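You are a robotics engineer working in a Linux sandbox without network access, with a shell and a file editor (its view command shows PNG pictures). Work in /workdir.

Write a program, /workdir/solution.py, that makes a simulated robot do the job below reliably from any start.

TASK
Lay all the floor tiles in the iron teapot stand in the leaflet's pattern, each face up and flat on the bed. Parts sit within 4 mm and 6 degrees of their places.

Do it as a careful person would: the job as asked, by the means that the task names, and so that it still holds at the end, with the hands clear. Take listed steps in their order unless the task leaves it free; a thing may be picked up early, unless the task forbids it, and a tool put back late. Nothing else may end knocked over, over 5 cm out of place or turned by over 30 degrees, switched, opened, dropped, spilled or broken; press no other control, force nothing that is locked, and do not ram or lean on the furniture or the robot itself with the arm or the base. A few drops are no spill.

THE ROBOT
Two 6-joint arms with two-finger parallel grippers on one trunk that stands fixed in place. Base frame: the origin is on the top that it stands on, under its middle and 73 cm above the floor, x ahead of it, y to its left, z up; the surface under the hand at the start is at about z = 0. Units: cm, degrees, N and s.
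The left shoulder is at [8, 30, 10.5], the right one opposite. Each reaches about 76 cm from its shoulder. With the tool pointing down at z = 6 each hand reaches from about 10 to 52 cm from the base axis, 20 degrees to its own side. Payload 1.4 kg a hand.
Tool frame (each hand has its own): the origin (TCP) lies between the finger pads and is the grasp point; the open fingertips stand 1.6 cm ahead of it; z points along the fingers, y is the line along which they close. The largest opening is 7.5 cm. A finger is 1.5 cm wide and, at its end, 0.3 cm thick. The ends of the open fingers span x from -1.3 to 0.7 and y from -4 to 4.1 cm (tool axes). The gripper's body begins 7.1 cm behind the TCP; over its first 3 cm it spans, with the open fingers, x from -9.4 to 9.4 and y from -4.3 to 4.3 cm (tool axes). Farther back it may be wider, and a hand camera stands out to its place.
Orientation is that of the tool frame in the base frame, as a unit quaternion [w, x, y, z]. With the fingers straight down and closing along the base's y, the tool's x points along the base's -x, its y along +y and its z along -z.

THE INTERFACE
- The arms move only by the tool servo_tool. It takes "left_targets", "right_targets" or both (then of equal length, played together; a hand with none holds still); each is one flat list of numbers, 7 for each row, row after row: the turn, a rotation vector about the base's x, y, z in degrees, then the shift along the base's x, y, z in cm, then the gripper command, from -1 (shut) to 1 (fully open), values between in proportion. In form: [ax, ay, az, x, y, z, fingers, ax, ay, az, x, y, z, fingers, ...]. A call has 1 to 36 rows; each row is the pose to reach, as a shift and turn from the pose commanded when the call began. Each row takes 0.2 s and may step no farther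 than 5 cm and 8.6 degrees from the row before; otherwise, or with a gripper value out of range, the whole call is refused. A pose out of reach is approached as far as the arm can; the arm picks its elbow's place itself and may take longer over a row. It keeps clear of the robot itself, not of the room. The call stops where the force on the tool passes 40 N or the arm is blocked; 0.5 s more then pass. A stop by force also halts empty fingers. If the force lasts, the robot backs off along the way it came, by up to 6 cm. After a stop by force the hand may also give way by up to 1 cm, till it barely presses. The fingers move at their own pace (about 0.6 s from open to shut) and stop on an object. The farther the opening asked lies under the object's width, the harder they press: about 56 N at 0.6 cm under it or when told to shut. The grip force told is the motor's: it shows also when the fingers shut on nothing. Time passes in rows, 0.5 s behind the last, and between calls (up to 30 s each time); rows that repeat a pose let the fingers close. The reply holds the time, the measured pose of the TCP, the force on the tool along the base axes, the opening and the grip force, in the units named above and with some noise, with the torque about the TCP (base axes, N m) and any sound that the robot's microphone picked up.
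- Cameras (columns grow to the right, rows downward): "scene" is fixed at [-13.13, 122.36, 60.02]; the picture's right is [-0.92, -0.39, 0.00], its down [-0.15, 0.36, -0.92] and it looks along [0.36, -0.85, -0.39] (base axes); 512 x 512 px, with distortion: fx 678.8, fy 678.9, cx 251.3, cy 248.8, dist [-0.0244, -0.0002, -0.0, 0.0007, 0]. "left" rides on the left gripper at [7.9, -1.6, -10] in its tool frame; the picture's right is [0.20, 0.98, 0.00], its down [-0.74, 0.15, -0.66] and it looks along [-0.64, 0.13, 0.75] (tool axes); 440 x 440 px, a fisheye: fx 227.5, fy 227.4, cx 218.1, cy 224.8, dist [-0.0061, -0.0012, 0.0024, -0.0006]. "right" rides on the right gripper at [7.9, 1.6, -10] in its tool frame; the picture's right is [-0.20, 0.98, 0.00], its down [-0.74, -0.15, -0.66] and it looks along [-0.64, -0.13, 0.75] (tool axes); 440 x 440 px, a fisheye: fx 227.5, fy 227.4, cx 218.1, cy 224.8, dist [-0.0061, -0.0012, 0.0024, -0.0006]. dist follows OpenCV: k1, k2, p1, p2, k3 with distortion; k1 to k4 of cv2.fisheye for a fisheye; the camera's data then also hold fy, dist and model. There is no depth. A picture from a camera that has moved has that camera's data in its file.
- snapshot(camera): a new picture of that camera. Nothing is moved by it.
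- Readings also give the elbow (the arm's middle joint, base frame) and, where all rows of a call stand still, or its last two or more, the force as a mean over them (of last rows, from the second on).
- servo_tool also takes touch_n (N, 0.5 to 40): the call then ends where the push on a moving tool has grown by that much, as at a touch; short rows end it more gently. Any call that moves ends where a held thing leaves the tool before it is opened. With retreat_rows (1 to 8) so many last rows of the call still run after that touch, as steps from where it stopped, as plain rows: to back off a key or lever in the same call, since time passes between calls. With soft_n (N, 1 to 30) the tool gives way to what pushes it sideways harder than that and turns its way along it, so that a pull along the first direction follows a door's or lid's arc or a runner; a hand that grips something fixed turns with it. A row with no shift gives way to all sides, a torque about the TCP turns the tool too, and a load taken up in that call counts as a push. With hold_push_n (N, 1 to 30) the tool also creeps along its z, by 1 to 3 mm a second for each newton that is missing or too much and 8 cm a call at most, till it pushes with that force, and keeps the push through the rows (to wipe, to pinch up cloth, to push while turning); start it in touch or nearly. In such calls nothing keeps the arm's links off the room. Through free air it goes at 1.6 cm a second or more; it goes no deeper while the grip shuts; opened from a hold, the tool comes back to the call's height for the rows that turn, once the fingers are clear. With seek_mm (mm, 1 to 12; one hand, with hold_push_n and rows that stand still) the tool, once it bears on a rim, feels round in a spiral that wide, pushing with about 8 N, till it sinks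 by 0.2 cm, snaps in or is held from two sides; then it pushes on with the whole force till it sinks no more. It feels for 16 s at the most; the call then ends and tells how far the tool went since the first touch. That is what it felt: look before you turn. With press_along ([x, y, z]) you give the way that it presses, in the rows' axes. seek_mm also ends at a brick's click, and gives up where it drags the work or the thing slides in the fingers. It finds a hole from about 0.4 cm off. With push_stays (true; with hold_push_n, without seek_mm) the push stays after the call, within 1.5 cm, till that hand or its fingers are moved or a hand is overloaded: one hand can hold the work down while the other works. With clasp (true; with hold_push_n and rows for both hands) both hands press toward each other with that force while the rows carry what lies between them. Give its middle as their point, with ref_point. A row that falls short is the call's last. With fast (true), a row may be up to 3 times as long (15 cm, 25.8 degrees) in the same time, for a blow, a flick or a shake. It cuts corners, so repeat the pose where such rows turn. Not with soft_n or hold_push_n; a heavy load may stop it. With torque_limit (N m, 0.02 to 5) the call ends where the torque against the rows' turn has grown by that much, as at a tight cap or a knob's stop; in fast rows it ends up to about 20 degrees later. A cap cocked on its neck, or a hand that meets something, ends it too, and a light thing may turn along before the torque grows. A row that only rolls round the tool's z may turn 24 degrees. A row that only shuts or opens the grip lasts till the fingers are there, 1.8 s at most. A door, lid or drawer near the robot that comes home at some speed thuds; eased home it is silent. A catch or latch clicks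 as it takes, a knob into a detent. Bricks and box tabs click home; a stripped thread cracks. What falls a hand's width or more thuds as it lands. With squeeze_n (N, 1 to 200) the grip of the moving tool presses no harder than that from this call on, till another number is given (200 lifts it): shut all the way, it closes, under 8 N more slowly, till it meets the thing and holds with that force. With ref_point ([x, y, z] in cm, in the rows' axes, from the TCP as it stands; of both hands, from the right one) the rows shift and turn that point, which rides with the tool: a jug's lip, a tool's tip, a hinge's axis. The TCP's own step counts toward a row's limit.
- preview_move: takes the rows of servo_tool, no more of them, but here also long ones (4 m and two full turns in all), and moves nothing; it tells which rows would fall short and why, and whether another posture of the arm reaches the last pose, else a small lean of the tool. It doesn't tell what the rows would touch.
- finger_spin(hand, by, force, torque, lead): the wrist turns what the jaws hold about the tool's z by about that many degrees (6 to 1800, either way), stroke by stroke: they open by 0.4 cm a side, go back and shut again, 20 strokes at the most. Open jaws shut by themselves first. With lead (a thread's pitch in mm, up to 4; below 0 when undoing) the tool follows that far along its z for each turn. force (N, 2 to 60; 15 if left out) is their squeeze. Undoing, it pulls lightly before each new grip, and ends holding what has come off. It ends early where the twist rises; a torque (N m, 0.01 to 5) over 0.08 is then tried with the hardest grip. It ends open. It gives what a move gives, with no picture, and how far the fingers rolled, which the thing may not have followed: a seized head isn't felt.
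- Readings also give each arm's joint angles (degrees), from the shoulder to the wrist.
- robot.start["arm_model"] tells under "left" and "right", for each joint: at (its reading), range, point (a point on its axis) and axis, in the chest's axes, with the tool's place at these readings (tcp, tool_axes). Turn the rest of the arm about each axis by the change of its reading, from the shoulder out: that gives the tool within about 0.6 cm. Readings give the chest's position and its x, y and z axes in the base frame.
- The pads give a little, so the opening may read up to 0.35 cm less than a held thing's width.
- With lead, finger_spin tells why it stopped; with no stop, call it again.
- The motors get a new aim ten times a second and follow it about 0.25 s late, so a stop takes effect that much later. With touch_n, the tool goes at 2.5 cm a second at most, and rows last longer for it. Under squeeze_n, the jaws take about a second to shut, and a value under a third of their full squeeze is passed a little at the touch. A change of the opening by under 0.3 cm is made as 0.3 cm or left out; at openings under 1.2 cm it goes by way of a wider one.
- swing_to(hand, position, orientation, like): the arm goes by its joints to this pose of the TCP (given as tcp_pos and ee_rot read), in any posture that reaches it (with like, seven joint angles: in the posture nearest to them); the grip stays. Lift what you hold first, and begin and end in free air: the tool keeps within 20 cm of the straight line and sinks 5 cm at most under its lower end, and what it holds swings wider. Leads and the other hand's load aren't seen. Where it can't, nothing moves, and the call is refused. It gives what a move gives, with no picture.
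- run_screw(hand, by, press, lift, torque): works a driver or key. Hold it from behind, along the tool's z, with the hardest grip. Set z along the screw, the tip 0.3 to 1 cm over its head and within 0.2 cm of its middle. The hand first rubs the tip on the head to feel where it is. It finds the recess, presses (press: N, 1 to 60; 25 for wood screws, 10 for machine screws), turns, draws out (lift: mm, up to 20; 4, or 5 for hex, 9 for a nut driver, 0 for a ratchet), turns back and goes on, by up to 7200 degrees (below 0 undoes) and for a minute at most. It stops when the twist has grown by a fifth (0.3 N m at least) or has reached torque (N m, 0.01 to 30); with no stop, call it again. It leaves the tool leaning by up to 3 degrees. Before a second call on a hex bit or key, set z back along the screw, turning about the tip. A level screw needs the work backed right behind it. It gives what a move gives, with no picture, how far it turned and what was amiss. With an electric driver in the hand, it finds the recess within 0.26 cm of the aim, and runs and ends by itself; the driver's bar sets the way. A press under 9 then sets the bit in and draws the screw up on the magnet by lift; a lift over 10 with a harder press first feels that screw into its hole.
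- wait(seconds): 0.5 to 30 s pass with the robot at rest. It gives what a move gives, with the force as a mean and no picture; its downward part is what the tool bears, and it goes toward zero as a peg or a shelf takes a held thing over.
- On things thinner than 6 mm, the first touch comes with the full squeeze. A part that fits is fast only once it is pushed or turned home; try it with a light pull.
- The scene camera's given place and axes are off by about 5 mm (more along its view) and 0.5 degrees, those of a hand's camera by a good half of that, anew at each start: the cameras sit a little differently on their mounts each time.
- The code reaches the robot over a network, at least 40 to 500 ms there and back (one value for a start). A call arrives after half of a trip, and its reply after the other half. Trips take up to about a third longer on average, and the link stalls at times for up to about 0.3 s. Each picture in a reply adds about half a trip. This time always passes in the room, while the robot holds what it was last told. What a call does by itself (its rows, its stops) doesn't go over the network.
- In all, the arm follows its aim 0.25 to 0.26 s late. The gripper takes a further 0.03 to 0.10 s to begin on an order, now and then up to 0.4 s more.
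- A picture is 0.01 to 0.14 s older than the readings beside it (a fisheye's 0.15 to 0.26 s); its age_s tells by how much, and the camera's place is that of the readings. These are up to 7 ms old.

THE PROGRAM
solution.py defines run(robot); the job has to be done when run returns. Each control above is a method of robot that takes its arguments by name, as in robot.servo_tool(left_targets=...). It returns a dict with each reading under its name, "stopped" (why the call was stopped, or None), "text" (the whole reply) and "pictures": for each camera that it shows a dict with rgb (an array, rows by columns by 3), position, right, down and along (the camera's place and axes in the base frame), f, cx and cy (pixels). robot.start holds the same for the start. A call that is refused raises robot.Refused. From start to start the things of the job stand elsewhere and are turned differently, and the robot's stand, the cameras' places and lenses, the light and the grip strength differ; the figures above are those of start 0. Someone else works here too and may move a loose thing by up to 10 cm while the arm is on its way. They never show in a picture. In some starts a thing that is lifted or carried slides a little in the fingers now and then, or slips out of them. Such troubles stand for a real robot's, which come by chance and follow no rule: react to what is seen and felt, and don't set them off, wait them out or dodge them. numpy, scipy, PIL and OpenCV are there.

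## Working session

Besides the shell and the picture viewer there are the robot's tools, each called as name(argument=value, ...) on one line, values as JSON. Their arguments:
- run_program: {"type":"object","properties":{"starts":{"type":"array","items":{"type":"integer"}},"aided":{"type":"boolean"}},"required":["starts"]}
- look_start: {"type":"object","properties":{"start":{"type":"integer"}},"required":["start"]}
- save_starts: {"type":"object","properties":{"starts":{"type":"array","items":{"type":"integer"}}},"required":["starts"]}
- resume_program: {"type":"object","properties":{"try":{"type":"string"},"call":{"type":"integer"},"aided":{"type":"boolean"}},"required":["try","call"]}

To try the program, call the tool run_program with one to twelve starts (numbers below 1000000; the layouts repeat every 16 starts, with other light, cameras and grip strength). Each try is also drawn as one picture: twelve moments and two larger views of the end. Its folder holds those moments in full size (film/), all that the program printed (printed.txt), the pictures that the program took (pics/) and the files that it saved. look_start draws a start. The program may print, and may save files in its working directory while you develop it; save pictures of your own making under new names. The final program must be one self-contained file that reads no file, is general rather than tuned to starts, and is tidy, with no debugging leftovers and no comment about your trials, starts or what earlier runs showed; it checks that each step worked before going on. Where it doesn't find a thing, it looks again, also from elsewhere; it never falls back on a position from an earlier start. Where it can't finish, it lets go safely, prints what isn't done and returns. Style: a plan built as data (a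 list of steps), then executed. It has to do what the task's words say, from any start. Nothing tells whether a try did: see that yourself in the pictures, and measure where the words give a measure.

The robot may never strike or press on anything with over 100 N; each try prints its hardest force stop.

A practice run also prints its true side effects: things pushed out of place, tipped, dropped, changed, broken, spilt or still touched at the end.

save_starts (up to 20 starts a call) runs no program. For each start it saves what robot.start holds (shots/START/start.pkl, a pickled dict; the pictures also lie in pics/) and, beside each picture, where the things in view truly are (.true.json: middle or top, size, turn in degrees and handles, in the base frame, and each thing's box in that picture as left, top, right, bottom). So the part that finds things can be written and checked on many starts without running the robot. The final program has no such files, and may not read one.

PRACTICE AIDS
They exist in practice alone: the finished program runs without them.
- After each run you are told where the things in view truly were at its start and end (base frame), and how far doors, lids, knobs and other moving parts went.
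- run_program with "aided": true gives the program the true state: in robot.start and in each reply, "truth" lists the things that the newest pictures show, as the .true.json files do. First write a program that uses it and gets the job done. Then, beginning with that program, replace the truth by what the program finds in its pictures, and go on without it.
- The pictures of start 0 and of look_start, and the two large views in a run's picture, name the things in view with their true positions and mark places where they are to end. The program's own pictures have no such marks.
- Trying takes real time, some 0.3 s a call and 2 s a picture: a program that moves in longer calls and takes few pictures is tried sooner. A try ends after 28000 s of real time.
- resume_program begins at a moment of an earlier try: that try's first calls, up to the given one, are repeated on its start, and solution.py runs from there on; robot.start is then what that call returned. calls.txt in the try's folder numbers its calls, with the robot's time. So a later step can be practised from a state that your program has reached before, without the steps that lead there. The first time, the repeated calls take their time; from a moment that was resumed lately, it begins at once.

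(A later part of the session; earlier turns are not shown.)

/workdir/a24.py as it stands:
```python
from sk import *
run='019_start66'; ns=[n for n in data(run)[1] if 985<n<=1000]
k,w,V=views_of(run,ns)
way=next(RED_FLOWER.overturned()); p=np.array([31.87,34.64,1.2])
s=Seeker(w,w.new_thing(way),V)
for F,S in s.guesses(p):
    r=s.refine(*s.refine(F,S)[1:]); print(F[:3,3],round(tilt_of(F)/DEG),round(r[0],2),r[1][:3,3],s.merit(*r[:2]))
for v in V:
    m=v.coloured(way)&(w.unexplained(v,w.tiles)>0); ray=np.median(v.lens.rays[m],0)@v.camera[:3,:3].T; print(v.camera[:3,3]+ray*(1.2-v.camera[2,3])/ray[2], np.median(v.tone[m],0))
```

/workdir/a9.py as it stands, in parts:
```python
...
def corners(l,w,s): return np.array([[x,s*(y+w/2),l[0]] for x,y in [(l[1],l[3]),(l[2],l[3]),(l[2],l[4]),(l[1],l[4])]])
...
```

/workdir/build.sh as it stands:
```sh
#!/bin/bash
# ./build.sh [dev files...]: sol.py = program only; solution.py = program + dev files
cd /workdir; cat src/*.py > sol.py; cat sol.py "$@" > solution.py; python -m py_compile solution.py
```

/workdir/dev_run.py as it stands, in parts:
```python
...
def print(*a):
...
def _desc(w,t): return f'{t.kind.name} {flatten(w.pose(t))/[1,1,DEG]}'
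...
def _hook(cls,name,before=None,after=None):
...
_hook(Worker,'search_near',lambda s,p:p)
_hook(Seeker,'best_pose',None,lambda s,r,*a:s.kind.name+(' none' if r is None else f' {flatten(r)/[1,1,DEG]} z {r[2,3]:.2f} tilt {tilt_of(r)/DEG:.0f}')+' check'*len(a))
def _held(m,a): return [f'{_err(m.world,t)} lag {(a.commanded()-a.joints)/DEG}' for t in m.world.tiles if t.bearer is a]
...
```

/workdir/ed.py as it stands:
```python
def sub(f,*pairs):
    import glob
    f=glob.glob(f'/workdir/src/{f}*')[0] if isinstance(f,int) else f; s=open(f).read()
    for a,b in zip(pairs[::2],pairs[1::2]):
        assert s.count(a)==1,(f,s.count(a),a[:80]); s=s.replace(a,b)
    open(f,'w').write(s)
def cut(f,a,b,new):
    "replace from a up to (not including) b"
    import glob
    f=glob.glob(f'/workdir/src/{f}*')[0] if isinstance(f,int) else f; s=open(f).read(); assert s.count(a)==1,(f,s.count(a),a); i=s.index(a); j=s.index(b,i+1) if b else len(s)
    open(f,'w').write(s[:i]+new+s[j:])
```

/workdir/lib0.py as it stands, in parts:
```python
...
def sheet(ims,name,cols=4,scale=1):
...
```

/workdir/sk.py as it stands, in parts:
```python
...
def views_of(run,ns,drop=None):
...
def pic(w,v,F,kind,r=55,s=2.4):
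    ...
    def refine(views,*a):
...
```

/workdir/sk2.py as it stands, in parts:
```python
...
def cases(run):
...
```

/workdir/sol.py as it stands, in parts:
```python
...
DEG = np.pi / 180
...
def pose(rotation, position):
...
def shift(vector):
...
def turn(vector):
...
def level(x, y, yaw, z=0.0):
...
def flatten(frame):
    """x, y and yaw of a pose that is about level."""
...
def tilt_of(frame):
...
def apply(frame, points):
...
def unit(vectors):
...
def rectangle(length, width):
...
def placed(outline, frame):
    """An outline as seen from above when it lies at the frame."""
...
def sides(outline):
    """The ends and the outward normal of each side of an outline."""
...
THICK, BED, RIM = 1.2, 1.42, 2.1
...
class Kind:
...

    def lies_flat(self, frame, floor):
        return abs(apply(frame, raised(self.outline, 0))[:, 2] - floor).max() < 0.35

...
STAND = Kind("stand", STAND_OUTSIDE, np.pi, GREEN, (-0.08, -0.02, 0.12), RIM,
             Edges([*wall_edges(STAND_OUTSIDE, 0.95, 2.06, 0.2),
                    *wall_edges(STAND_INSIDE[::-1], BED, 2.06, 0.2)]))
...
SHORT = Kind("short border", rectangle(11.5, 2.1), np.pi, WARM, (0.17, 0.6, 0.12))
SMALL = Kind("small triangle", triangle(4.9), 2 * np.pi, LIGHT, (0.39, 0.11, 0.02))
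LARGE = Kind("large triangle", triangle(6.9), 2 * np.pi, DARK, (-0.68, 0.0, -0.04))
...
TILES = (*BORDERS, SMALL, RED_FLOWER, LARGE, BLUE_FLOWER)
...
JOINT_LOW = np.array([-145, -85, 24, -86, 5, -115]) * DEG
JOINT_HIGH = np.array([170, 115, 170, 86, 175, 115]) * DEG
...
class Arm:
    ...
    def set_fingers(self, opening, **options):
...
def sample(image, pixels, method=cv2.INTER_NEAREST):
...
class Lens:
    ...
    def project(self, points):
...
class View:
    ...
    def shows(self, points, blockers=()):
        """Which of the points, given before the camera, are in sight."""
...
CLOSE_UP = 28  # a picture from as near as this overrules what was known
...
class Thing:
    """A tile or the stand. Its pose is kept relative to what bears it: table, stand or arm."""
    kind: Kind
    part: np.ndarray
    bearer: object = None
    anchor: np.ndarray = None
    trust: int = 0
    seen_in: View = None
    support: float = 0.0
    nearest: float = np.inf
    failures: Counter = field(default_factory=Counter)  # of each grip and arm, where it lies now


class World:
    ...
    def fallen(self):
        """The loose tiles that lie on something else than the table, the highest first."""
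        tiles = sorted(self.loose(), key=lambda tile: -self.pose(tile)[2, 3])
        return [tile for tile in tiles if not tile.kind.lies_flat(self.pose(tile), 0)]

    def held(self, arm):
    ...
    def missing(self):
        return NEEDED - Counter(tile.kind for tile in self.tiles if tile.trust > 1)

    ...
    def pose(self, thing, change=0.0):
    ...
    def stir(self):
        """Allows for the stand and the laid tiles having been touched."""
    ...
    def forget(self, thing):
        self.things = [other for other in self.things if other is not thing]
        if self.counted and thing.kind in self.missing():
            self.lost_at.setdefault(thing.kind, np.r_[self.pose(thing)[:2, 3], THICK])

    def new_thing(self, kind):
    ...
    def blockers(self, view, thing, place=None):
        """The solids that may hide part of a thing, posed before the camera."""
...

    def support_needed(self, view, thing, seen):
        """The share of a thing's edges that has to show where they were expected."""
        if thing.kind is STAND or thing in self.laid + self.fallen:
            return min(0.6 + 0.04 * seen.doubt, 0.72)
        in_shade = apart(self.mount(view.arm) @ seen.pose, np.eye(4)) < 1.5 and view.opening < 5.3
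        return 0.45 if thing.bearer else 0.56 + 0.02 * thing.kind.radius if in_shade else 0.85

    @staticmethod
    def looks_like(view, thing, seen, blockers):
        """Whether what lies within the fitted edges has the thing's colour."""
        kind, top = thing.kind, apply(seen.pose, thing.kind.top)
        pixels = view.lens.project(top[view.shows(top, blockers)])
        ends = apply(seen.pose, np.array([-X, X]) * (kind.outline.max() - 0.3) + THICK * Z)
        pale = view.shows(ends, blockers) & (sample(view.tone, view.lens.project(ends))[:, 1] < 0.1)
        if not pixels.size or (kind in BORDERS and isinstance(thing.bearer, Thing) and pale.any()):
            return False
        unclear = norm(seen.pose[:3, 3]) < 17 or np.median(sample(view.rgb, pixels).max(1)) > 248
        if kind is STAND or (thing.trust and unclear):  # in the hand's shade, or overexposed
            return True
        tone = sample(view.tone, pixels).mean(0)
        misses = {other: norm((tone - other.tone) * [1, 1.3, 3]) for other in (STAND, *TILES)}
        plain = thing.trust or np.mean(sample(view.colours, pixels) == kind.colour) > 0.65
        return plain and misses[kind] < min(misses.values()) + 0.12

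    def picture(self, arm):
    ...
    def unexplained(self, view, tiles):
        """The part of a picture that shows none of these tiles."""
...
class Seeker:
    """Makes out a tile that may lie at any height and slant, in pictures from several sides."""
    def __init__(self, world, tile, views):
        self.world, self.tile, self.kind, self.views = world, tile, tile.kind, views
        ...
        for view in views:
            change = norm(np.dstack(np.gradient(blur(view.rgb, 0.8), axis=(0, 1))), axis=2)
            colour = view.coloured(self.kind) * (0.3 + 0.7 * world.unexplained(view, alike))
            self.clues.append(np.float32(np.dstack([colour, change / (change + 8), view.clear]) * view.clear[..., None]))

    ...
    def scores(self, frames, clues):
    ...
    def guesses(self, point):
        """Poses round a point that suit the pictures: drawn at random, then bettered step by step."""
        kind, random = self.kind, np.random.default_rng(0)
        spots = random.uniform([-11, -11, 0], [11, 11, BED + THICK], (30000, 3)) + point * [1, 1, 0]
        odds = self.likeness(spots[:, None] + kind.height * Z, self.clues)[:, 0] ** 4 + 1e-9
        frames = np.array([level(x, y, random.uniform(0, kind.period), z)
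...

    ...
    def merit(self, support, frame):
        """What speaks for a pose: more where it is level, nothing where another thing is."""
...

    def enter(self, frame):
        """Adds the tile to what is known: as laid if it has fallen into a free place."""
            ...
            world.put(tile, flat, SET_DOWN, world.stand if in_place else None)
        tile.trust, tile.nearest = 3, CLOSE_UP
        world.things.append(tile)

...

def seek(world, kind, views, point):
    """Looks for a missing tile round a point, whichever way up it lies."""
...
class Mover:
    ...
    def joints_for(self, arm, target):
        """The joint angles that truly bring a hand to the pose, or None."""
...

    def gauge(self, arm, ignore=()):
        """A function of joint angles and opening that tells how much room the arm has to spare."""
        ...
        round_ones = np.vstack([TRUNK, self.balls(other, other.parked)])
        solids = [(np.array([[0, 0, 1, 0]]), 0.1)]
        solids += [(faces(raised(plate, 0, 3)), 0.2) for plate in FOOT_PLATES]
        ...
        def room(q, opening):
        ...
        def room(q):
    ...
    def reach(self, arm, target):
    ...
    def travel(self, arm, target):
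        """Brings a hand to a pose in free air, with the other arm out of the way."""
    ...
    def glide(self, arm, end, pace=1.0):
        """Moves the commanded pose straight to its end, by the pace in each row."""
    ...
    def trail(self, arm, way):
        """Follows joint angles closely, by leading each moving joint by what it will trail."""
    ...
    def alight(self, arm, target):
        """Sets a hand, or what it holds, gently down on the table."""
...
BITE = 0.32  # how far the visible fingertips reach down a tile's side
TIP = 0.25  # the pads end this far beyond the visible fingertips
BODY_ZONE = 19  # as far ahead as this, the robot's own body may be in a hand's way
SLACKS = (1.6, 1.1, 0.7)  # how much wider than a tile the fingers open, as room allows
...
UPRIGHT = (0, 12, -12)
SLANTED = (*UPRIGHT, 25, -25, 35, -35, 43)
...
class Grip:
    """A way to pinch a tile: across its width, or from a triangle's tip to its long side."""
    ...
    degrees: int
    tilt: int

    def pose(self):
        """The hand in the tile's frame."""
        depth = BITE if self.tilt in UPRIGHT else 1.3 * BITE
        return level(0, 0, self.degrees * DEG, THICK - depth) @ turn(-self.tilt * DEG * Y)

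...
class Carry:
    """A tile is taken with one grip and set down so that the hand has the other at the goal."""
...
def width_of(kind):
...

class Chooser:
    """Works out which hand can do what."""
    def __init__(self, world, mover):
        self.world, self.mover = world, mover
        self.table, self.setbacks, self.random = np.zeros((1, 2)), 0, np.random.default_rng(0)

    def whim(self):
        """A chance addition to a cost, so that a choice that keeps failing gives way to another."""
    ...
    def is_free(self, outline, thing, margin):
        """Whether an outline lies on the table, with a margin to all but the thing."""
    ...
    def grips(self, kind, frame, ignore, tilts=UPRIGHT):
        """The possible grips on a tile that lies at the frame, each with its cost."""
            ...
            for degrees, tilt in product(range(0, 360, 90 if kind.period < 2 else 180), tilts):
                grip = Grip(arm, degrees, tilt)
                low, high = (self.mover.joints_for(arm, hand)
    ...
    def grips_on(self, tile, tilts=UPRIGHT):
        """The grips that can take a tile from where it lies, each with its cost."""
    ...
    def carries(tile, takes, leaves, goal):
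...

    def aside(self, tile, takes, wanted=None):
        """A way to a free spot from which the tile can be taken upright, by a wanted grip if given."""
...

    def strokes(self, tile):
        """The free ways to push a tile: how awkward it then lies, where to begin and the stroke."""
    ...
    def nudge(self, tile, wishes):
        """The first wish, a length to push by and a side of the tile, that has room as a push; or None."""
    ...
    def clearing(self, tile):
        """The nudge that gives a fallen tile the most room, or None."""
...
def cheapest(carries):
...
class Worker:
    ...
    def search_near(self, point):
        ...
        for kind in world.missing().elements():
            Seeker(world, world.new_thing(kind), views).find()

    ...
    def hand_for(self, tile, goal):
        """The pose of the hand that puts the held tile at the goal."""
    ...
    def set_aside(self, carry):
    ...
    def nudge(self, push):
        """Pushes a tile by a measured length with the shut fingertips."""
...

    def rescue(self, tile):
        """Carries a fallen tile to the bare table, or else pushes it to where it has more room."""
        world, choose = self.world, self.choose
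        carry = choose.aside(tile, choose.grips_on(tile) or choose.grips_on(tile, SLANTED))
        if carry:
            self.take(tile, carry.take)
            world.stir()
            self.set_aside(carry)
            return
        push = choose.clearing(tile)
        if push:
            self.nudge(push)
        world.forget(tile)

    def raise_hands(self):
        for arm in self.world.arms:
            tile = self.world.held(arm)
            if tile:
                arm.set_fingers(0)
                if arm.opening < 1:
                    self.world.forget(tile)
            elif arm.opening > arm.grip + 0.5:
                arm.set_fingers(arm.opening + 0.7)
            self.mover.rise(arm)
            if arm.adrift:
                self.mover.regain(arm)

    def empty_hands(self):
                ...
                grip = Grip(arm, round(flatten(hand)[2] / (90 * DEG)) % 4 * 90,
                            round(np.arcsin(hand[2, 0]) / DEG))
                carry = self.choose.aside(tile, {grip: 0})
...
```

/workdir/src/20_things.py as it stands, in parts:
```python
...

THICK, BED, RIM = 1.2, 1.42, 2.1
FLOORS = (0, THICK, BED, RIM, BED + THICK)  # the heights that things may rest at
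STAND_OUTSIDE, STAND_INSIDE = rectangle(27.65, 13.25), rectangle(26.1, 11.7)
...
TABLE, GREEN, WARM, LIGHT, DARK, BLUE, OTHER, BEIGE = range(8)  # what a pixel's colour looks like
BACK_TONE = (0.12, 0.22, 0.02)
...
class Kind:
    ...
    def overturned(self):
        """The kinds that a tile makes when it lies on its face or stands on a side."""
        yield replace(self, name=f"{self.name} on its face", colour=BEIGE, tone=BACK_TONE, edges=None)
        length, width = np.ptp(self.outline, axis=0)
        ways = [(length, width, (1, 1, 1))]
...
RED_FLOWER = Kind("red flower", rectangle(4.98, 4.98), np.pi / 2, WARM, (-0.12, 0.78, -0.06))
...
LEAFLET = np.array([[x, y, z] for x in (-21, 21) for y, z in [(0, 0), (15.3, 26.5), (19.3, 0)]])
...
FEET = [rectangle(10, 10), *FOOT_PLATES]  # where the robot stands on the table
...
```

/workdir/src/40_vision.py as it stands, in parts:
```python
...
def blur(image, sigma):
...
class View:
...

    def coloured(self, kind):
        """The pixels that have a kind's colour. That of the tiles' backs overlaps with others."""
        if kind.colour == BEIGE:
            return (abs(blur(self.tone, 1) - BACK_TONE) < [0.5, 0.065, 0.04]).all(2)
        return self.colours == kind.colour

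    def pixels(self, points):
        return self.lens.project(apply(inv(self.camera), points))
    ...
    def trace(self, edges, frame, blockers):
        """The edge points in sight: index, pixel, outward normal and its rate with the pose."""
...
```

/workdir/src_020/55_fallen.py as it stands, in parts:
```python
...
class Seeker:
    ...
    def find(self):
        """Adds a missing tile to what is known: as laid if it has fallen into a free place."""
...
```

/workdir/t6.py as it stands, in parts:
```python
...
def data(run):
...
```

```bash
cd /workdir && python3 - <<'E'
from ed import *
cut(40,'    def coloured(self, kind):','    def pixels(','''    def coloured(self, kind):
        """The pixels that have a kind's colour. The tiles' backs are a little duller than cream."""
        tone = blur(self.tone, 1)
        beige = (abs(tone - BACK_TONE) < [0.5, 0.065, 0.04]).all(2) & (tone @ [-0.15, 1, 0] > 0.17)
        return np.uint8(beige if kind.colour == BEIGE else (self.colours == kind.colour) & ~beige)

''')
sub(20,'''        yield replace(self, name=f"{self.name} on its face", colour=BEIGE, tone=BACK_TONE, edges=None)
''','''        yield replace(self, name=f"{self.name} on its face", colour=BEIGE, tone=BACK_TONE, edges=None,
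                      outline=self.outline - BEVEL * np.sign(self.outline))
''','THICK, BED, RIM = 1.2, 1.42, 2.1\n','THICK, BEVEL, BED, RIM = 1.2, 0.04, 1.42, 2.1\n')
E
./build.sh dev_log.py dev_run.py; sed -i 's/m=v.coloured(way)&/m=(v.coloured(way)>0)\&/' a24.py; python3 a24.py | head -2; (python3 sk2.py 019/64 019/66 019/69 020/86 020/87 > o1.txt &  python3 sk2.py 019/71 019/72 019/75 019/77 019/79 > o2.txt; wait); cat o1.txt o2.txt
```

```text
[26.1  37.16 -0.07] 3 1.0 [26.09 37.18 -0.13] 1.06
[26.1  37.12 -0.09] 2 1.0 [26.09 37.18 -0.14] 1.06
64 219 long  1.04 0.00 0.85 > 0 36.8 5.3 1.4 t1 | was 36.8 5.2 91.3  z 1.4 t1
64 253 short 1.00 0.03 0.68 > 0 34.7 21.1 1.6 t17 | was 34.6 21.1 13.3 z 1.6 t17
64 577 small 1.05 0.06 0.55 0.48 > 0 34.3 15.2 1.5 t7 | was  34.2 15.1 -45.3 z 1.4 t4
64 780 red f 1.00 0.03 0.46 > 0 27.1 11.0 2.6 t0 | was 27.1 10.9 57.  z 2.6 t0
64 1127 large 0.99 0.00 0.48 0.45 > 0 33.4 2.3 1.4 t2 | was 33.4 2.3 89.6 z 1.4 t2
66 313 small 1.05 0.70 0.63 0.70 > 0 62.2 23.8 -0.1 t0 | was  62.2 23.7 105.1 z -0.0 t0
66 451 long  1.06 0.08 0.63 > 0 41.5 18.8 1.4 t0 | was 41.4 18.7 45.0 z 1.4 t0
66 711 small 0.85 0.11 0.51 0.53 > 0 46.1 25.5 1.4 t0 | was 46.1 25.5 -2.4 z 1.4 t0
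66 839 small 1.06 0.06 0.64 0.67 > 0 32.4 11.5 1.4 t1 | was 32.4 11.5 88.8 z 1.3 t1
66 988 red f 0.06 1.06 0.63 > 1 26.1 37.2 -0.1 t0 | was none
69 271 long  1.06 0.05 0.80 > 0 34.2 -33.6 1.4 t0 | was  34.1 -33.5 92.6 z 1.3 t0
69 358 short 1.00 0.04 0.85 > 0 30.4 -45.8 1.7 t4 | was  30.4 -45.8 2.9 z 1.7 t4
69 481 small 1.06 0.18 0.58 0.64 > 0 26.7 -24.2 1.4 t1 | was  26.6 -24.2 46.4 z 1.4 t0
69 539 small 1.00 0.15 0.64 0.66 > 0 30.2 -23.7 2.3 t22 | was  30.2 -23.6 -53.6 z 2.2 t22
69 967 large 0.97 0.02 0.51 0.49 > 0 27.9 -37.4 1.4 t1 | was  27.9 -37.3 -86.1 z 1.4 t1
86 131 long  0.59 1.06 0.58 > 1 29.5 -11.7 1.4 t0 | was none
9.665921211242676
71 424 short 1.06 0.18 0.83 > 0 31.9 -13.7 1.4 t0 | was  31.9 -13.6 45.8 z 1.4 t0
71 996 small 1.00 0.06 0.61 0.58 > 0 45.9 -34.1 2.6 t1 | was  45.8 -34.1 -37.0 z 2.6 t1
71 1147 red f 0.52 0.13 0.60 > 2 38.2 -16.7 -1.2 t5 | was  38.9 -15.8 50.5 z 2.6 t0
71 1257 large 1.03 0.00 0.56 0.50 > 0 36.7 -20.7 1.4 t1 | was  36.7 -20.6 -42.4 z 1.4 t1
71 1474 large 1.02 0.00 0.43 0.61 > 0 44.4 -22.8 1.4 t2 | was  44.3 -22.8 137.0 z 1.4 t2
72 360 long  1.06 0.22 0.87 > 0 38.7 -34.1 1.4 t1 | was  38.6 -34.1 90.7 z 1.4 t1
72 624 small 1.06 0.13 0.61 0.66 > 0 32.5 -44.3 1.4 t1 | was  32.5 -44.2 140.0 z 1.4 t1
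72 680 small 1.06 0.40 0.80 0.71 > 0 37.5 -43.3 1.4 t1 | was  37.5 -43.3 -122.2 z 1.4 t1
75 115 long  0.82 0.23 1.06 > 2 41.7 -14.6 -0.0 t3 | was  40.7 -14.9 89.1  z 1.5 t29
75 361 long  0.86 0.26 1.06 > 2 41.8 -14.7 -0.0 t2 | was  41.0 -14.6 88.3 z 1.3 t28
75 403 long  0.81 0.21 1.06 > 2 41.8 -14.7 -0.0 t2 | was  40.8 -15.0 88.8 z 1.5 t29
75 457 long  0.82 0.22 1.06 > 2 41.8 -14.7 -0.0 t3 | was  41.0 -14.6 88.1 z 1.3 t29
75 575 long  0.81 0.25 1.06 > 2 41.8 -14.5 -0.0 t3 | was  40.8 -14.8 88.8 z 1.5 t29
75 807 long  0.86 0.23 1.06 > 2 41.8 -14.5 -0.0 t2 | was  41.0 -14.4 88.1 z 1.3 t28
77 263 long  0.00 0.00 0.00 > 0 29.1 -27.4 -2.2 t36 | was none
77 378 long  0.99 0.00 0.60 > 0 28.0 -32.2 0.9 t7 | was  27.9 -32.1 90.3  z 0.9 t6
77 416 small 1.06 0.05 0.68 0.57 > 0 28.5 -28.0 0.1 t3 | was  28.5 -27.9 82.9 z 0.0 t1
77 656 small 1.06 0.18 0.73 0.54 > 0 34.9 -7.5 1.5 t2 | was 34.9 -7.4 -4.4 z 1.5 t2
77 795 small 0.99 0.00 0.57 0.57 > 0 35.6 -5.4 2.6 t0 | was 35.6 -5.4 10.6  z 2.6 t0
77 1155 large 0.55 0.00 0.93 0.81 > 2 39.8 -30.5 -0.1 t4 | was none
79 113 long  1.06 0.03 0.63 > 0 28.7 4.8 1.4 t4 | was 28.6 4.8 88.7 z 1.3 t5
79 165 long  1.06 0.04 0.62 > 0 38.0 4.7 1.4 t0 | was 38.0 4.6 88.3 z 1.3 t1
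79 424 small 1.06 0.08 0.64 0.54 > 0 36.0 14.4 1.4 t1 | was  36.0 14.3 -49.8 z 1.4 t1
79 756 large 0.97 0.00 0.59 0.52 > 0 34.1 12.9 2.6 t1 | was  34.0 12.9 -102.8  z 2.6 t1
79 890 large 0.55 0.05 0.96 0.77 > 2 40.0 21.4 -0.2 t2 | was none
9.305532693862915
```

```bash
cd /workdir && cat > a24.py <<'E'
from sk import *
run='019_start71'; ns=[n for n in data(run)[1] if 1146<n<=1160]
import re
l=[l for l in open(f'runs/{run}/trace.txt') if 'search_near' in l and 1100<int(l.split()[0])<1147][-1]; p=np.array(l.split('[')[1].strip()[:-1].split(),float); print(p,ns)
k,w,V=views_of(run,ns)
way=RED_FLOWER
s=Seeker(w,w.new_thing(way),V); G=s.guesses(p); T=level(38.9,-15.8,50.5*DEG,2.6)
print(s.scores(np.array([T]),s.clues), s.refine(T,G[0][1])[0])
for F,S in G[::2]:
    r=s.refine(*s.refine(F,S)[1:]); print(s.scores(F[None],s.clues),F[:3,3],round(tilt_of(F)/DEG),round(r[0],2),r[1][:3,3],s.merit(*r[:2]))
ims=[pic(w,v,G[0][0],way) for v in V]
for v,c in zip(V,s.clues): v.rgb=c*[255,255,0]; ims.append(pic(w,v,T,way))
sheet(ims,'v/a.png',5,1)
E
python3 a24.py
```

```text
[ 40.41 -18.36   1.2 ] [1147, 1150, 1153, 1156, 1159]
[0.4] 0.9884615384615385
[0.45] [ 38.82 -17.19  -0.21] 39 0.5 [ 38.93 -17.06  -0.24] 0
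[0.45] [ 38.69 -17.23   0.15] 43 0.41 [ 38.75 -17.17   0.15] 0.40825814841898705
[0.45] [ 38.79 -17.28   0.36] 44 0.38 [ 38.79 -17.28   0.36] 0.38085268139688916
[0.43] [ 38.03 -17.3    0.4 ] 42 0.44 [ 37.95 -17.12   0.42] 0.43840126080456515
```

View /workdir/v/a.png

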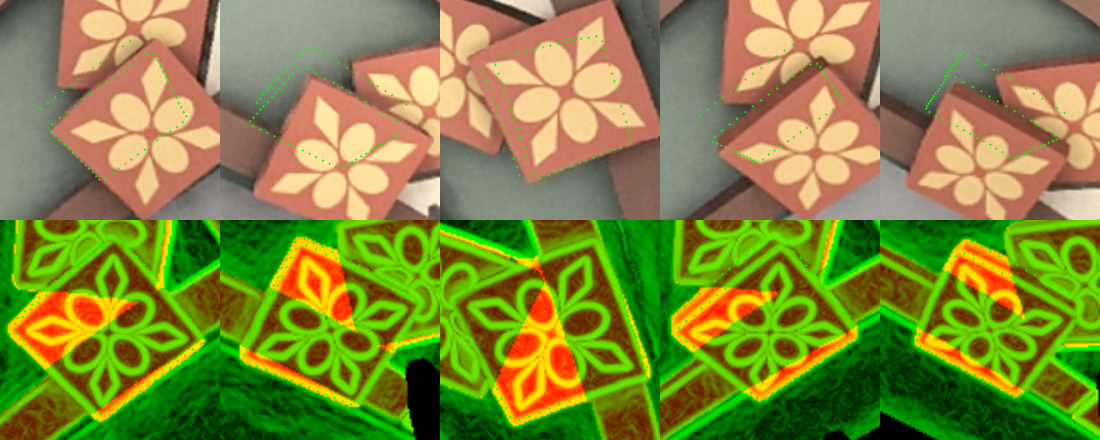

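```bash
cd /workdir && python3 - <<'E'
from ed import *
sub(55,'(0.3 + 0.7 * world.unexplained(view, alike))','(0.6 + 0.4 * world.unexplained(view, alike))','[:, 0] ** 4 + 1e-9','[:, 0] ** 6 + 1e-9')
E
./build.sh dev_log.py dev_run.py; cp o1.txt p1.txt; cp o2.txt p2.txt; (python3 sk2.py 019/64 019/66 019/69 020/86 020/87 > o1.txt &  python3 sk2.py 019/71 019/72 019/75:115 019/77 019/79 > o2.txt; wait); cat o1.txt o2.txt | python3 -c "
import sys,re
for l in sys.stdin:
    if '>' not in l: continue
    a,b=l.split('>'); m=max(map(float,re.findall(r'\d\.\d\d',a))); x=b.split(); 
    if m<.9 or 'none' in b or abs(float(x[1])-float(x[7]))>.3: print(l.strip())
"
```

```text
66 711 small 0.85 0.05 0.58 0.55 > 0 46.1 25.5 1.4 t0 | was 46.1 25.5 -2.4 z 1.4 t0
66 988 red f 0.00 1.06 0.55 > 1 26.1 37.2 -0.1 t0 | was none
86 131 long  0.59 1.06 0.41 > 1 29.5 -11.7 1.4 t0 | was none
75 115 long  0.83 0.19 1.06 > 2 41.7 -14.6 -0.0 t3 | was  40.7 -14.9 89.1  z 1.5 t29
77 263 long  0.00 0.02 0.00 > 1 33.0 -21.4 0.4 t24 | was none
77 1155 large 0.49 0.00 0.93 0.77 > 2 39.9 -30.5 -0.1 t3 | was none
79 890 large 0.55 0.00 0.95 0.78 > 2 40.0 21.4 -0.2 t2 | was none
```

```bash
cd /workdir && python3 - <<'E'
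from ed import *
sub(20,'LIGHT, (0.39, 0.11, 0.02))','LIGHT, (0.39, 0.16, 0.02))',
'''    def lies_flat(self''','''    def leans(self, back):
        """Poses from which a tile falls a quarter turn on: over a long side, onto its back if it can."""
        middle = self.corners.mean(0)
        for a, b, normal in sides(self.outline):
            if norm(b - a) > 0.9 * np.ptp(self.outline[:, 0]) and back * normal[1] >= 0:
                pivot = np.r_[a, 0]
                angle = max(np.arctan2((pivot - middle) @ normal, middle[2]) + 9 * DEG, 50 * DEG)
                yield shift(pivot) @ turn(angle * np.cross(Z, normal)) @ shift(-pivot)

    def lies_flat(self''')
sub(50,'''    nearest: float = np.inf
''','''    nearest: float = np.inf
    back: int = 0  # which way along its y the back of a tile on its edge faces
''',
'''        """The loose tiles that lie on something else than the table, the highest first."""''',
'''        """The loose tiles that don't lie face up on the table, the highest first."""''',
'''        return [tile for tile in tiles if not tile.kind.lies_flat(self.pose(tile), 0)]''',
'''        return [tile for tile in tiles
                if tile.kind not in TILES or not tile.kind.lies_flat(self.pose(tile), 0)]''',
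'Counter(tile.kind for tile in self.tiles if tile.trust > 1)','Counter(tile.kind.proper for tile in self.tiles if tile.trust > 1)',
'''thing.kind in self.missing():
            self.lost_at.setdefault(thing.kind,''','''thing.kind.proper in self.missing():
            self.lost_at.setdefault(thing.kind.proper,''',
'''    @staticmethod
    def looks_like(view,''','''    def looks_like(self, view,''',
'''for other in (STAND, *TILES)}
        plain = thing.trust or np.mean(sample(view.colours, pixels) == kind.colour) > 0.65
        return plain and misses[kind] < min(misses.values()) + 0.12
''','''for other in (kind, STAND, *TILES)}
        if not thing.trust:
            right = view.coloured(kind) if self.counted else np.uint8(view.colours == kind.colour)
            if sample(right, pixels).mean() < 0.65:
                return False
        return misses[kind] < min(misses.values()) + 0.12
''')
sub(55,'''    def enter(self, frame):''','''    def unlike_back(self, frame, side):
        """How far the warmth of one face of a tile on its edge is from that of a tile's back."""
        kind, warmths, weights = self.kind, [(self.kind.tone[1] + BACK_TONE[1]) / 2], [0.002]
        spots = np.vstack([kind.top * [0.8, 0, up] for up in (0.35, 0.55, 0.75)]) + side * THICK / 2 * Y
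        for view in self.views:
            seen = inv(view.camera) @ frame
            shown = view.shows(apply(seen, spots), self.world.blockers(view, self.tile, frame))
            warmths += [*sample(view.tone, view.lens.project(apply(seen, spots)))[:, 1]]
            weights += [*shown * max(0, -side * seen[:3, 1] @ unit(seen[:3, 3])) ** 2 / len(spots)]
        return abs(np.average(warmths, weights=weights) - BACK_TONE[1])

    def enter(self, frame):''',
'''        tile.trust, tile.nearest = 3, CLOSE_UP
''','''        if self.kind.height > THICK:
            tile.back = min((1, -1), key=lambda side: self.unlike_back(frame, side))
        tile.trust, tile.nearest = 3, CLOSE_UP
''')
sub(60,'def gauge(self, arm, ignore=()):','def gauge(self, arm, ignore=(), floor=0.1):','(np.array([[0, 0, 1, 0]]), 0.1)','(np.array([[0, 0, 1, 0]]), floor)')
sub(70,'''    tilt: int

''','''    tilt: int
    height: float

''','THICK - depth) @','self.height * (1 - depth / THICK)) @','Grip(arm, degrees, tilt)','Grip(arm, degrees, tilt, kind.height)',
'''TIP = 0.25  # the pads end this far beyond the visible fingertips
''','',
'''class Chooser:''','''def way_out(leaning):
    """The stroke that draws the fingers from under a leaning tile."""
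    return 3.5 * unit(leaning[:3, 2] * [1, 1, 0]) + 0.3 * Z


class Chooser:''')
cut(70,'    def aside(self','    def strokes','''    def spots(self, tile, pairs):
        """Free spots on the table for a tile, those first that are handiest for one of the pairs of arms."""
        here, low, high = self.world.pose(tile)[:2, 3], self.table.min(0), self.table.max(0)

        def bother(spot):
            stretch = min(max(abs(norm(spot - arm.base[:2]) - 29) for arm in pair) for pair in pairs)
            return max(stretch, 6) + 0.15 * norm(spot - here) + max(0, BODY_ZONE - spot[0]) + self.whim()
        grid = np.mgrid[low[0]:high[0]:2.5, low[1]:high[1]:2.5].reshape(2, -1).T if pairs else []
        return (spot for spot in sorted(grid, key=bother)[:300] if self.is_free(spot + rectangle(2, 2), tile, 2))

    def aside(self, tile, takes, wanted=None):
        """A way to a free spot from which the tile can be taken upright, by a wanted grip if given."""
        kind, here = tile.kind, self.world.pose(tile)
        for spot in self.spots(tile, {(take.arm, grip.arm) for take in takes for grip in wanted or takes}):
            found = []
            for yaw in np.arange(0, kind.period - DEG, 30 * DEG):
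                goal = level(*spot, flatten(here)[2] + yaw)
                if self.is_free(placed(kind.outline, goal), tile, 2):
                    leaves = self.grips(kind, goal, [tile], {0} | {take.tilt for take in takes})
                    upright = {grip: cost for grip, cost in leaves.items() if grip.tilt in UPRIGHT}
                    onward = cheapest(self.carries(tile, upright, wanted or upright, None))
                    found += [replace(carry, cost=carry.cost + onward.cost)
                              for carry in self.carries(tile, takes, leaves, goal) if onward]
            if found:
                return cheapest(found)
        return None

    def roll(self, tile):
        """A way to a free spot where an overturned tile is left leaning so that it falls on, or None."""
        takes = self.grips_on(tile, SLANTED)
        rooms = {take.arm: self.mover.gauge(take.arm, [tile], floor=-0.7) for take in takes}
        ways = [(take, lean) for take, lean in product(takes, tile.kind.leans(tile.back))
                if tilt_of(lean @ take.pose()) < (75 if take.tilt in UPRIGHT else 55) * DEG]
        for spot in self.spots(tile, {(take.arm,) for take, _ in ways}):
            found = []
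            for (take, lean), yaw in product(ways, np.arange(12) * 30 * DEG):
                goal, outline = level(*spot, yaw) @ lean, placed(tile.kind.outline, level(*spot, yaw))
                hand, away = goal @ take.pose(), way_out(goal)
                if all(self.is_free(outline + part * away[:2], tile, 2) for part in (0, 1)):
                    way = [self.mover.joints_for(take.arm, shift(step) @ hand)
                           for step in (0 * Z, 4 * Z, away, away + 7 * Z)]
                    if all(rooms[take.arm](q, width_of(tile.kind) + 0.7) > 0 for q in way):
                        strain = abs(way[0] - (JOINT_LOW + JOINT_HIGH) / 2).max() + 8 * tilt_of(hand)
                        found.append(Carry(tile, take, take, goal, takes[take] + strain + self.whim()))
            if found:
                return cheapest(found)
        return None

''')
sub(80,'Seeker(world, world.new_thing(kind), views).find()','seek(world, kind, views, point)',
'round(np.arcsin(hand[2, 0]) / DEG))','round(np.arcsin(hand[2, 0]) / DEG), tile.kind.height)')
cut(80,'    def rescue(self','    def raise_hands','''    def rescue(self, tile):
        """Carries a fallen tile to the bare table, or else pushes it to where it has more room."""
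        world, choose = self.world, self.choose
        roll = tile.kind not in TILES and choose.roll(tile)
        carry = roll or choose.aside(tile, choose.grips_on(tile) or choose.grips_on(tile, SLANTED))
        if carry:
            self.take(tile, carry.take)
            world.stir()
            return self.tip_over(carry) if roll else self.set_aside(carry)
        push = choose.clearing(tile)
        if push:
            self.nudge(push)
        return world.forget(tile)

    def tip_over(self, carry):
        """Leans the held tile on the table and draws the fingers away. It then has to be found anew."""
        world, mover, tile, arm = self.world, self.mover, carry.tile, carry.take.arm
        mover.travel(arm, shift(4 * Z) @ self.hand_for(tile, carry.goal))
        mover.alight(arm, self.hand_for(tile, carry.goal))
        world.forget(tile)
        arm.set_fingers(arm.opening + 0.7)
        hand, away = world.hand(arm), way_out(carry.goal)
        mover.trail(arm, [mover.reach(arm, shift(part * away) @ hand) for part in np.linspace(0.1, 1, 12)])
        mover.glide(arm, shift(7 * Z) @ arm.aim)

''')
sub('dev_run.py','''_hook(Seeker,'best_pose',None,lambda s,r,*a:s.kind.name+(' none' if r is None else f' {flatten(r)/[1,1,DEG]} z {r[2,3]:.2f} tilt {tilt_of(r)/DEG:.0f}')+' check'*len(a))''',
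'''_hook(Seeker,'best_pose',None,lambda s,r,p,*a:f'{s.kind.name} merit {r[0]:.2f} {flatten(r[1])/[1,1,DEG]} z {r[1][2,3]:.2f} tilt {tilt_of(r[1])/DEG:.0f}'+' check'*len(a))
_hook(Seeker,'enter',None,lambda s,r,F:f'{_desc(s.world,s.tile)} z {F[2,3]:.1f} tilt {tilt_of(F)/DEG:.0f}'+(f' back {s.tile.back} {s.unlike_back(F,1):.3f} {s.unlike_back(F,-1):.3f}' if s.tile.back else ''))
_hook(Worker,'tip_over',lambda s,c:f'{c.goal[:3,3]} away {way_out(c.goal)} q {s.mover.reach(c.take.arm,c.goal@c.take.pose())/DEG}')''')
E
./build.sh dev_log.py dev_run.py; grep -n "TIP\b" sol.py; cat > a25.py <<'E'
from sk2 import *
ims=[]
for r,n in [('019/75',115),('019/77',1155),('019/79',890),('019/66',988),('020/86',131)]:
    run=r.replace('/','_start')
    for ns,p,kind,res in cases(run):
        if ns[0]!=n: continue
        k,w,V=views_of(run,ns); w.things=[t for t in w.things if t.kind is not kind or t.bearer or t.trust>6]
        sol.seek(w,kind,V,p); t=w.things[-1]; F=w.pose(t); s=Seeker(w,t,V)
        print(r,t.kind.name,t.back,t.back and (s.unlike_back(F,1),s.unlike_back(F,-1)),w.missing(),[x.kind.name for x in w.fallen])
        t0=time.time(); c=k.choose.roll(t)
        if c: print('  ',c.take.arm.name,c.take.degrees,c.take.tilt,c.goal[:3,3],way_out(c.goal),k.mover.reach(c.take.arm,c.goal@c.take.pose())/DEG,round(time.time()-t0))
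        else: print('   none',len(k.choose.grips_on(t,SLANTED)),round(time.time()-t0),k.choose.clearing(t).stroke)
        if t.back:
          for v in V:
            q=v.pixels(apply(F,np.array([[0,1.5*t.back,0.]])))[0]; cv2.circle(v.rgb,tuple(map(int,q)),3,(255,0,0),-1); ims.append(pic(w,v,F,t.kind))
sheet(ims,'v/a.png',5,1)
E
python3 a25.py
```

```text
019/75 long border on its edge 1 (np.float64(0.03348094494207096), np.float64(0.13499999999999998)) Counter() ['long border on its edge']
   right 0 0 [ 47.29 -15.2    0.46] [-3.5  0.   0.3] [ 36.15  16.12 131.16 -12.23 113.98 -64.82] 11
019/77 large triangle on its edge 1 (np.float64(0.0019353127054740349), np.float64(0.20376554469279662)) Counter() ['large triangle on its edge']
   right 0 12 [22.31 -5.92  0.46] [-3.03  1.75  0.3 ] [ 87.18  22.87 111.07  53.65 140.24  25.76] 1
019/79 large triangle on its edge 1 (np.float64(0.00468454590565176), np.float64(0.11)) Counter() ['large triangle on its edge']
   left 180 12 [42.39 25.47  0.46] [-1.75 -3.03  0.3 ] [ 31.31  21.99 115.41  31.22 137.28  -9.89] 0
019/66 red flower on its face 0 0 Counter() ['red flower on its face']
   left 90 35 [25.42 20.24  2.44] [-3.03 -1.75  0.3 ] [ 76.31   5.46 146.32  44.39 137.41 -66.41] 2
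020/86 long border on its face 0 0 Counter() ['long border on its face']
   none 13 9 [-0.75  0.03 -0.  ]
```

View /workdir/v/a.png

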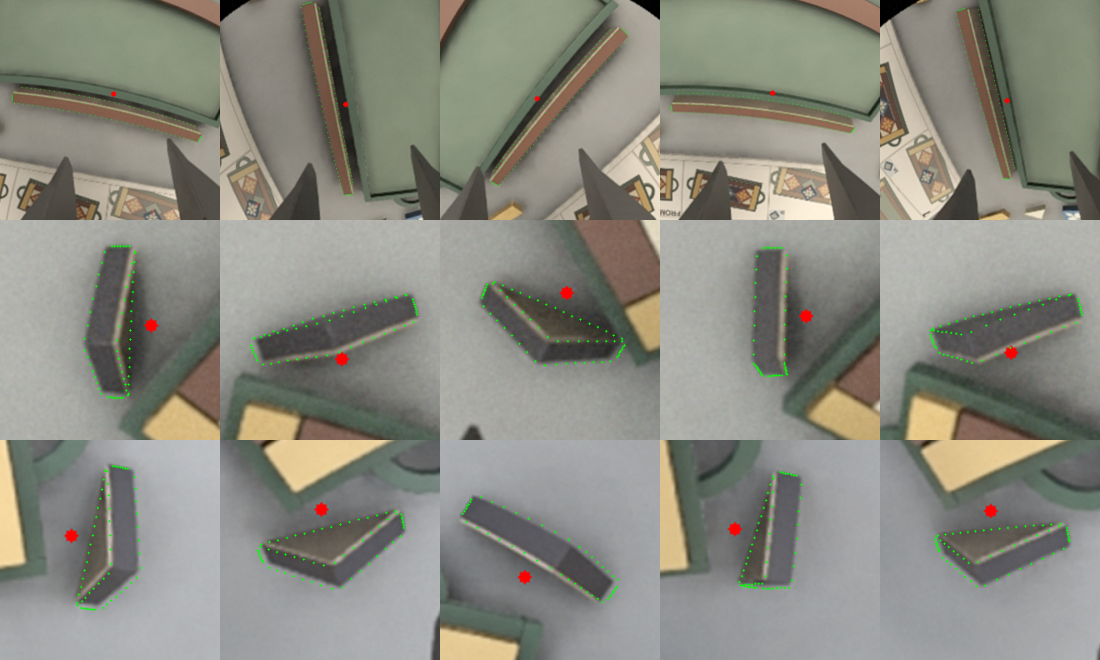

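```bash
cd /workdir; cat > a26.py <<'E'
from sk2 import *
run='020_start86'
ns,p,kind,res=next(cases(run))
k,w,V=views_of(run,ns); w.things=[t for t in w.things if t.kind is not kind or t.bearer or t.trust>6]
sol.seek(w,kind,V,p); t=w.things[-1]; c=k.choose; takes=c.grips_on(t,SLANTED)
print([(g.arm.name,g.degrees,g.tilt) for g in takes],[round(tilt_of(l)/DEG) for l in t.kind.leans(0)])
rooms={g.arm:k.mover.gauge(g.arm,[t],floor=-.7) for g in takes}
S=list(c.spots(t,{(g.arm,) for g in takes})); free=[(s,y) for s in S for y in np.arange(12)*30*DEG if c.is_free(placed(t.kind.outline,level(*s,y)),t,2)]; print(len(S),len(free)); out=[]
for s,y in free:
  for lean in t.kind.leans(0):
    goal=level(*s,y)@lean; away=way_out(goal)
    for g in takes:
      if g.tilt in UPRIGHT:
        r=[rooms[g.arm](k.mover.joints_for(g.arm,shift(st)@goal@g.pose()),2.7) for st in (0*Z,4*Z,away,away+7*Z)]
        out.append((min(r),c.is_free(placed(t.kind.outline,level(*s,y))+away[:2],t,2),np.array(r),s,away))
out.sort(key=lambda o:-o[0]); print(sum(o[1] for o in out),len(out))
for o in out[:4]+[o for o in out if o[1]][:3]: print(o[1:])
im=np.full((500,700,3),255,np.uint8); P=lambda o:np.int32(np.c_[350-5*o[:,1],420-5*o[:,0]])
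for x in w.things: cv2.polylines(im,[P(w.outline(x))],True,(0,0,0))
cv2.polylines(im,[P(c.table[ConvexHull(c.table).vertices]),P(apply(w.leaflet,LEAFLET[[0,3,5,2]])[:,:2]),*map(P,FEET)],True,(0,0,255)); cv2.imwrite('v/a.png',im)
E
python3 a26.py
```

```text
[('left', 180, 12), ('left', 180, 25), ('left', 180, 35), ('left', 180, 43), ('right', 0, 0), ('right', 0, 12), ('right', 0, -12), ('right', 0, 25), ('right', 0, -25), ('right', 0, 35), ('right', 0, 43), ('right', 180, -25), ('right', 180, -35)] [68, 68]
71 64
120 512
(False, array([0.47, 3.03, 0.77, 4.81]), array([27.5 , 21.84]), array([0. , 3.5, 0.3]))
(np.False_, array([0.47, 0.84, 0.77, 0.9 ]), array([25.  , 21.84]), array([0. , 3.5, 0.3]))
(False, array([0.31, 2.83, 0.77, 5.74]), array([30.  , 21.84]), array([0. , 3.5, 0.3]))
(False, array([-0.06,  2.58, -0.03,  4.98]), array([35.  , 21.84]), array([-3.03, -1.75,  0.3 ]))
(True, array([-1.37,  2.42, -1.28,  4.82]), array([25.  , 24.34]), array([ 0. , -3.5,  0.3]))
(True, array([-1.42,  2.58, -1.12,  4.98]), array([25.  , 24.34]), array([-0. , -3.5,  0.3]))
(True, array([-1.42,  2.58, -1.12,  4.98]), array([25.  , 24.34]), array([ 0. , -3.5,  0.3]))
```

View /workdir/v/a.png

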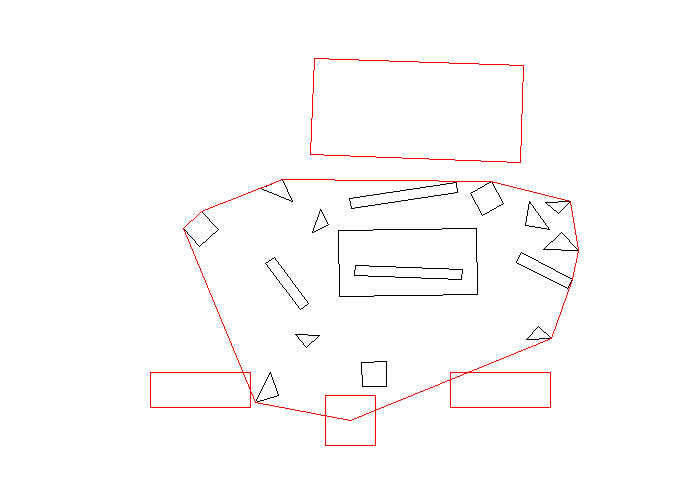

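```bash
cd /workdir && python3 - <<'E'
from ed import *
sub(70,'''                if all(self.is_free(outline + part * away[:2], tile, 2) for part in (0, 1)):''','''                if all(self.is_free(outline + far * unit(away[:2]), tile, 1.2) for far in (0, tile.kind.height)):''',
'''        self.table, self.setbacks, self.random = np.zeros((1, 2)), 0, np.random.default_rng(0)
''','''        self.table = np.array([(0, 0), *(arm.base[:2] for arm in world.arms)])
        self.setbacks, self.random = 0, np.random.default_rng(0)
''')
E
./build.sh dev_log.py dev_run.py; python3 a25.py | grep -v Counter; cat shots/6/pics/*scene.true.json 2>/dev/null | head -c 600; ls shots/6 shots/6/pics
```

```text
   right 180 0 [17.61 -2.89  0.46] [ 1.75 -3.03  0.3 ] [ 35.76  12.54 129.95  29.95  36.79   8.7 ] 5
   right 0 12 [ 35.   -30.81   0.46] [0.  3.5 0.3] [ 28.72  25.14 109.26  55.97 140.27  28.17] 0
   left 180 0 [39.81 27.39  0.46] [-3.03 -1.75  0.3 ] [ 30.88   5.68 139.8    9.38 130.75 -39.25] 1
   left 90 35 [25.42 41.12  2.44] [-3.03  1.75  0.3 ] [-77.76   8.45 143.26  45.64  44.05  63.24] 1
   left 180 12 [27.5  19.98  0.94] [0.  3.5 0.3] [-18.05  19.14 137.55  37.78  22.23 -23.59] 3
{"time_s": 0.0, "things": [{"name": "iron teapot stand", "centre": [32.5, -15.0, 1.1], "size": [32.9, 13.3, 2.1], "yaw": -90.0, "tilt": 0, "foot_top_z": [0.0, 2.1], "box": [181, 155, 317, 279]}, {"name": "long border tile", "centre": [45.2, -11.5, 0.6], "size": [21.5, 2.1, 1.2], "yaw": -83.0, "tilt": 0, "foot_top_z": [0.0, 1.2], "box": [160, 157, 225, 235]}, {"name": "long border tile", "centre": [21.1, -16.4, 0.6], "size": [21.5, 2.1, 1.2], "yaw": -101.0, "tilt": 0, "foot_top_z": [0.0, 1.2], "box": [256, 208, 342, 275]}, {"name": "short border tile", "centre": [28.0, 12.1, 0.6], "size": [11.5shots/6:
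pics
start.pkl

shots/6/pics:
000_left.json
000_left.png
000_left.true.json
000_right.json
000_right.png
000_right.true.json
000_scene.json
000_scene.png
000_scene.true.json
```

```bash
cd /workdir && python3 - <<'E'
from lib0 import *
import cv2
ims=[cv2.imread(f'shots/{s}/pics/000_scene.png')[100:420,:,::-1] for s in range(16,32)]
sheet(ims,'v/a.png',4,.62)
E
```

```text
(no output)
```

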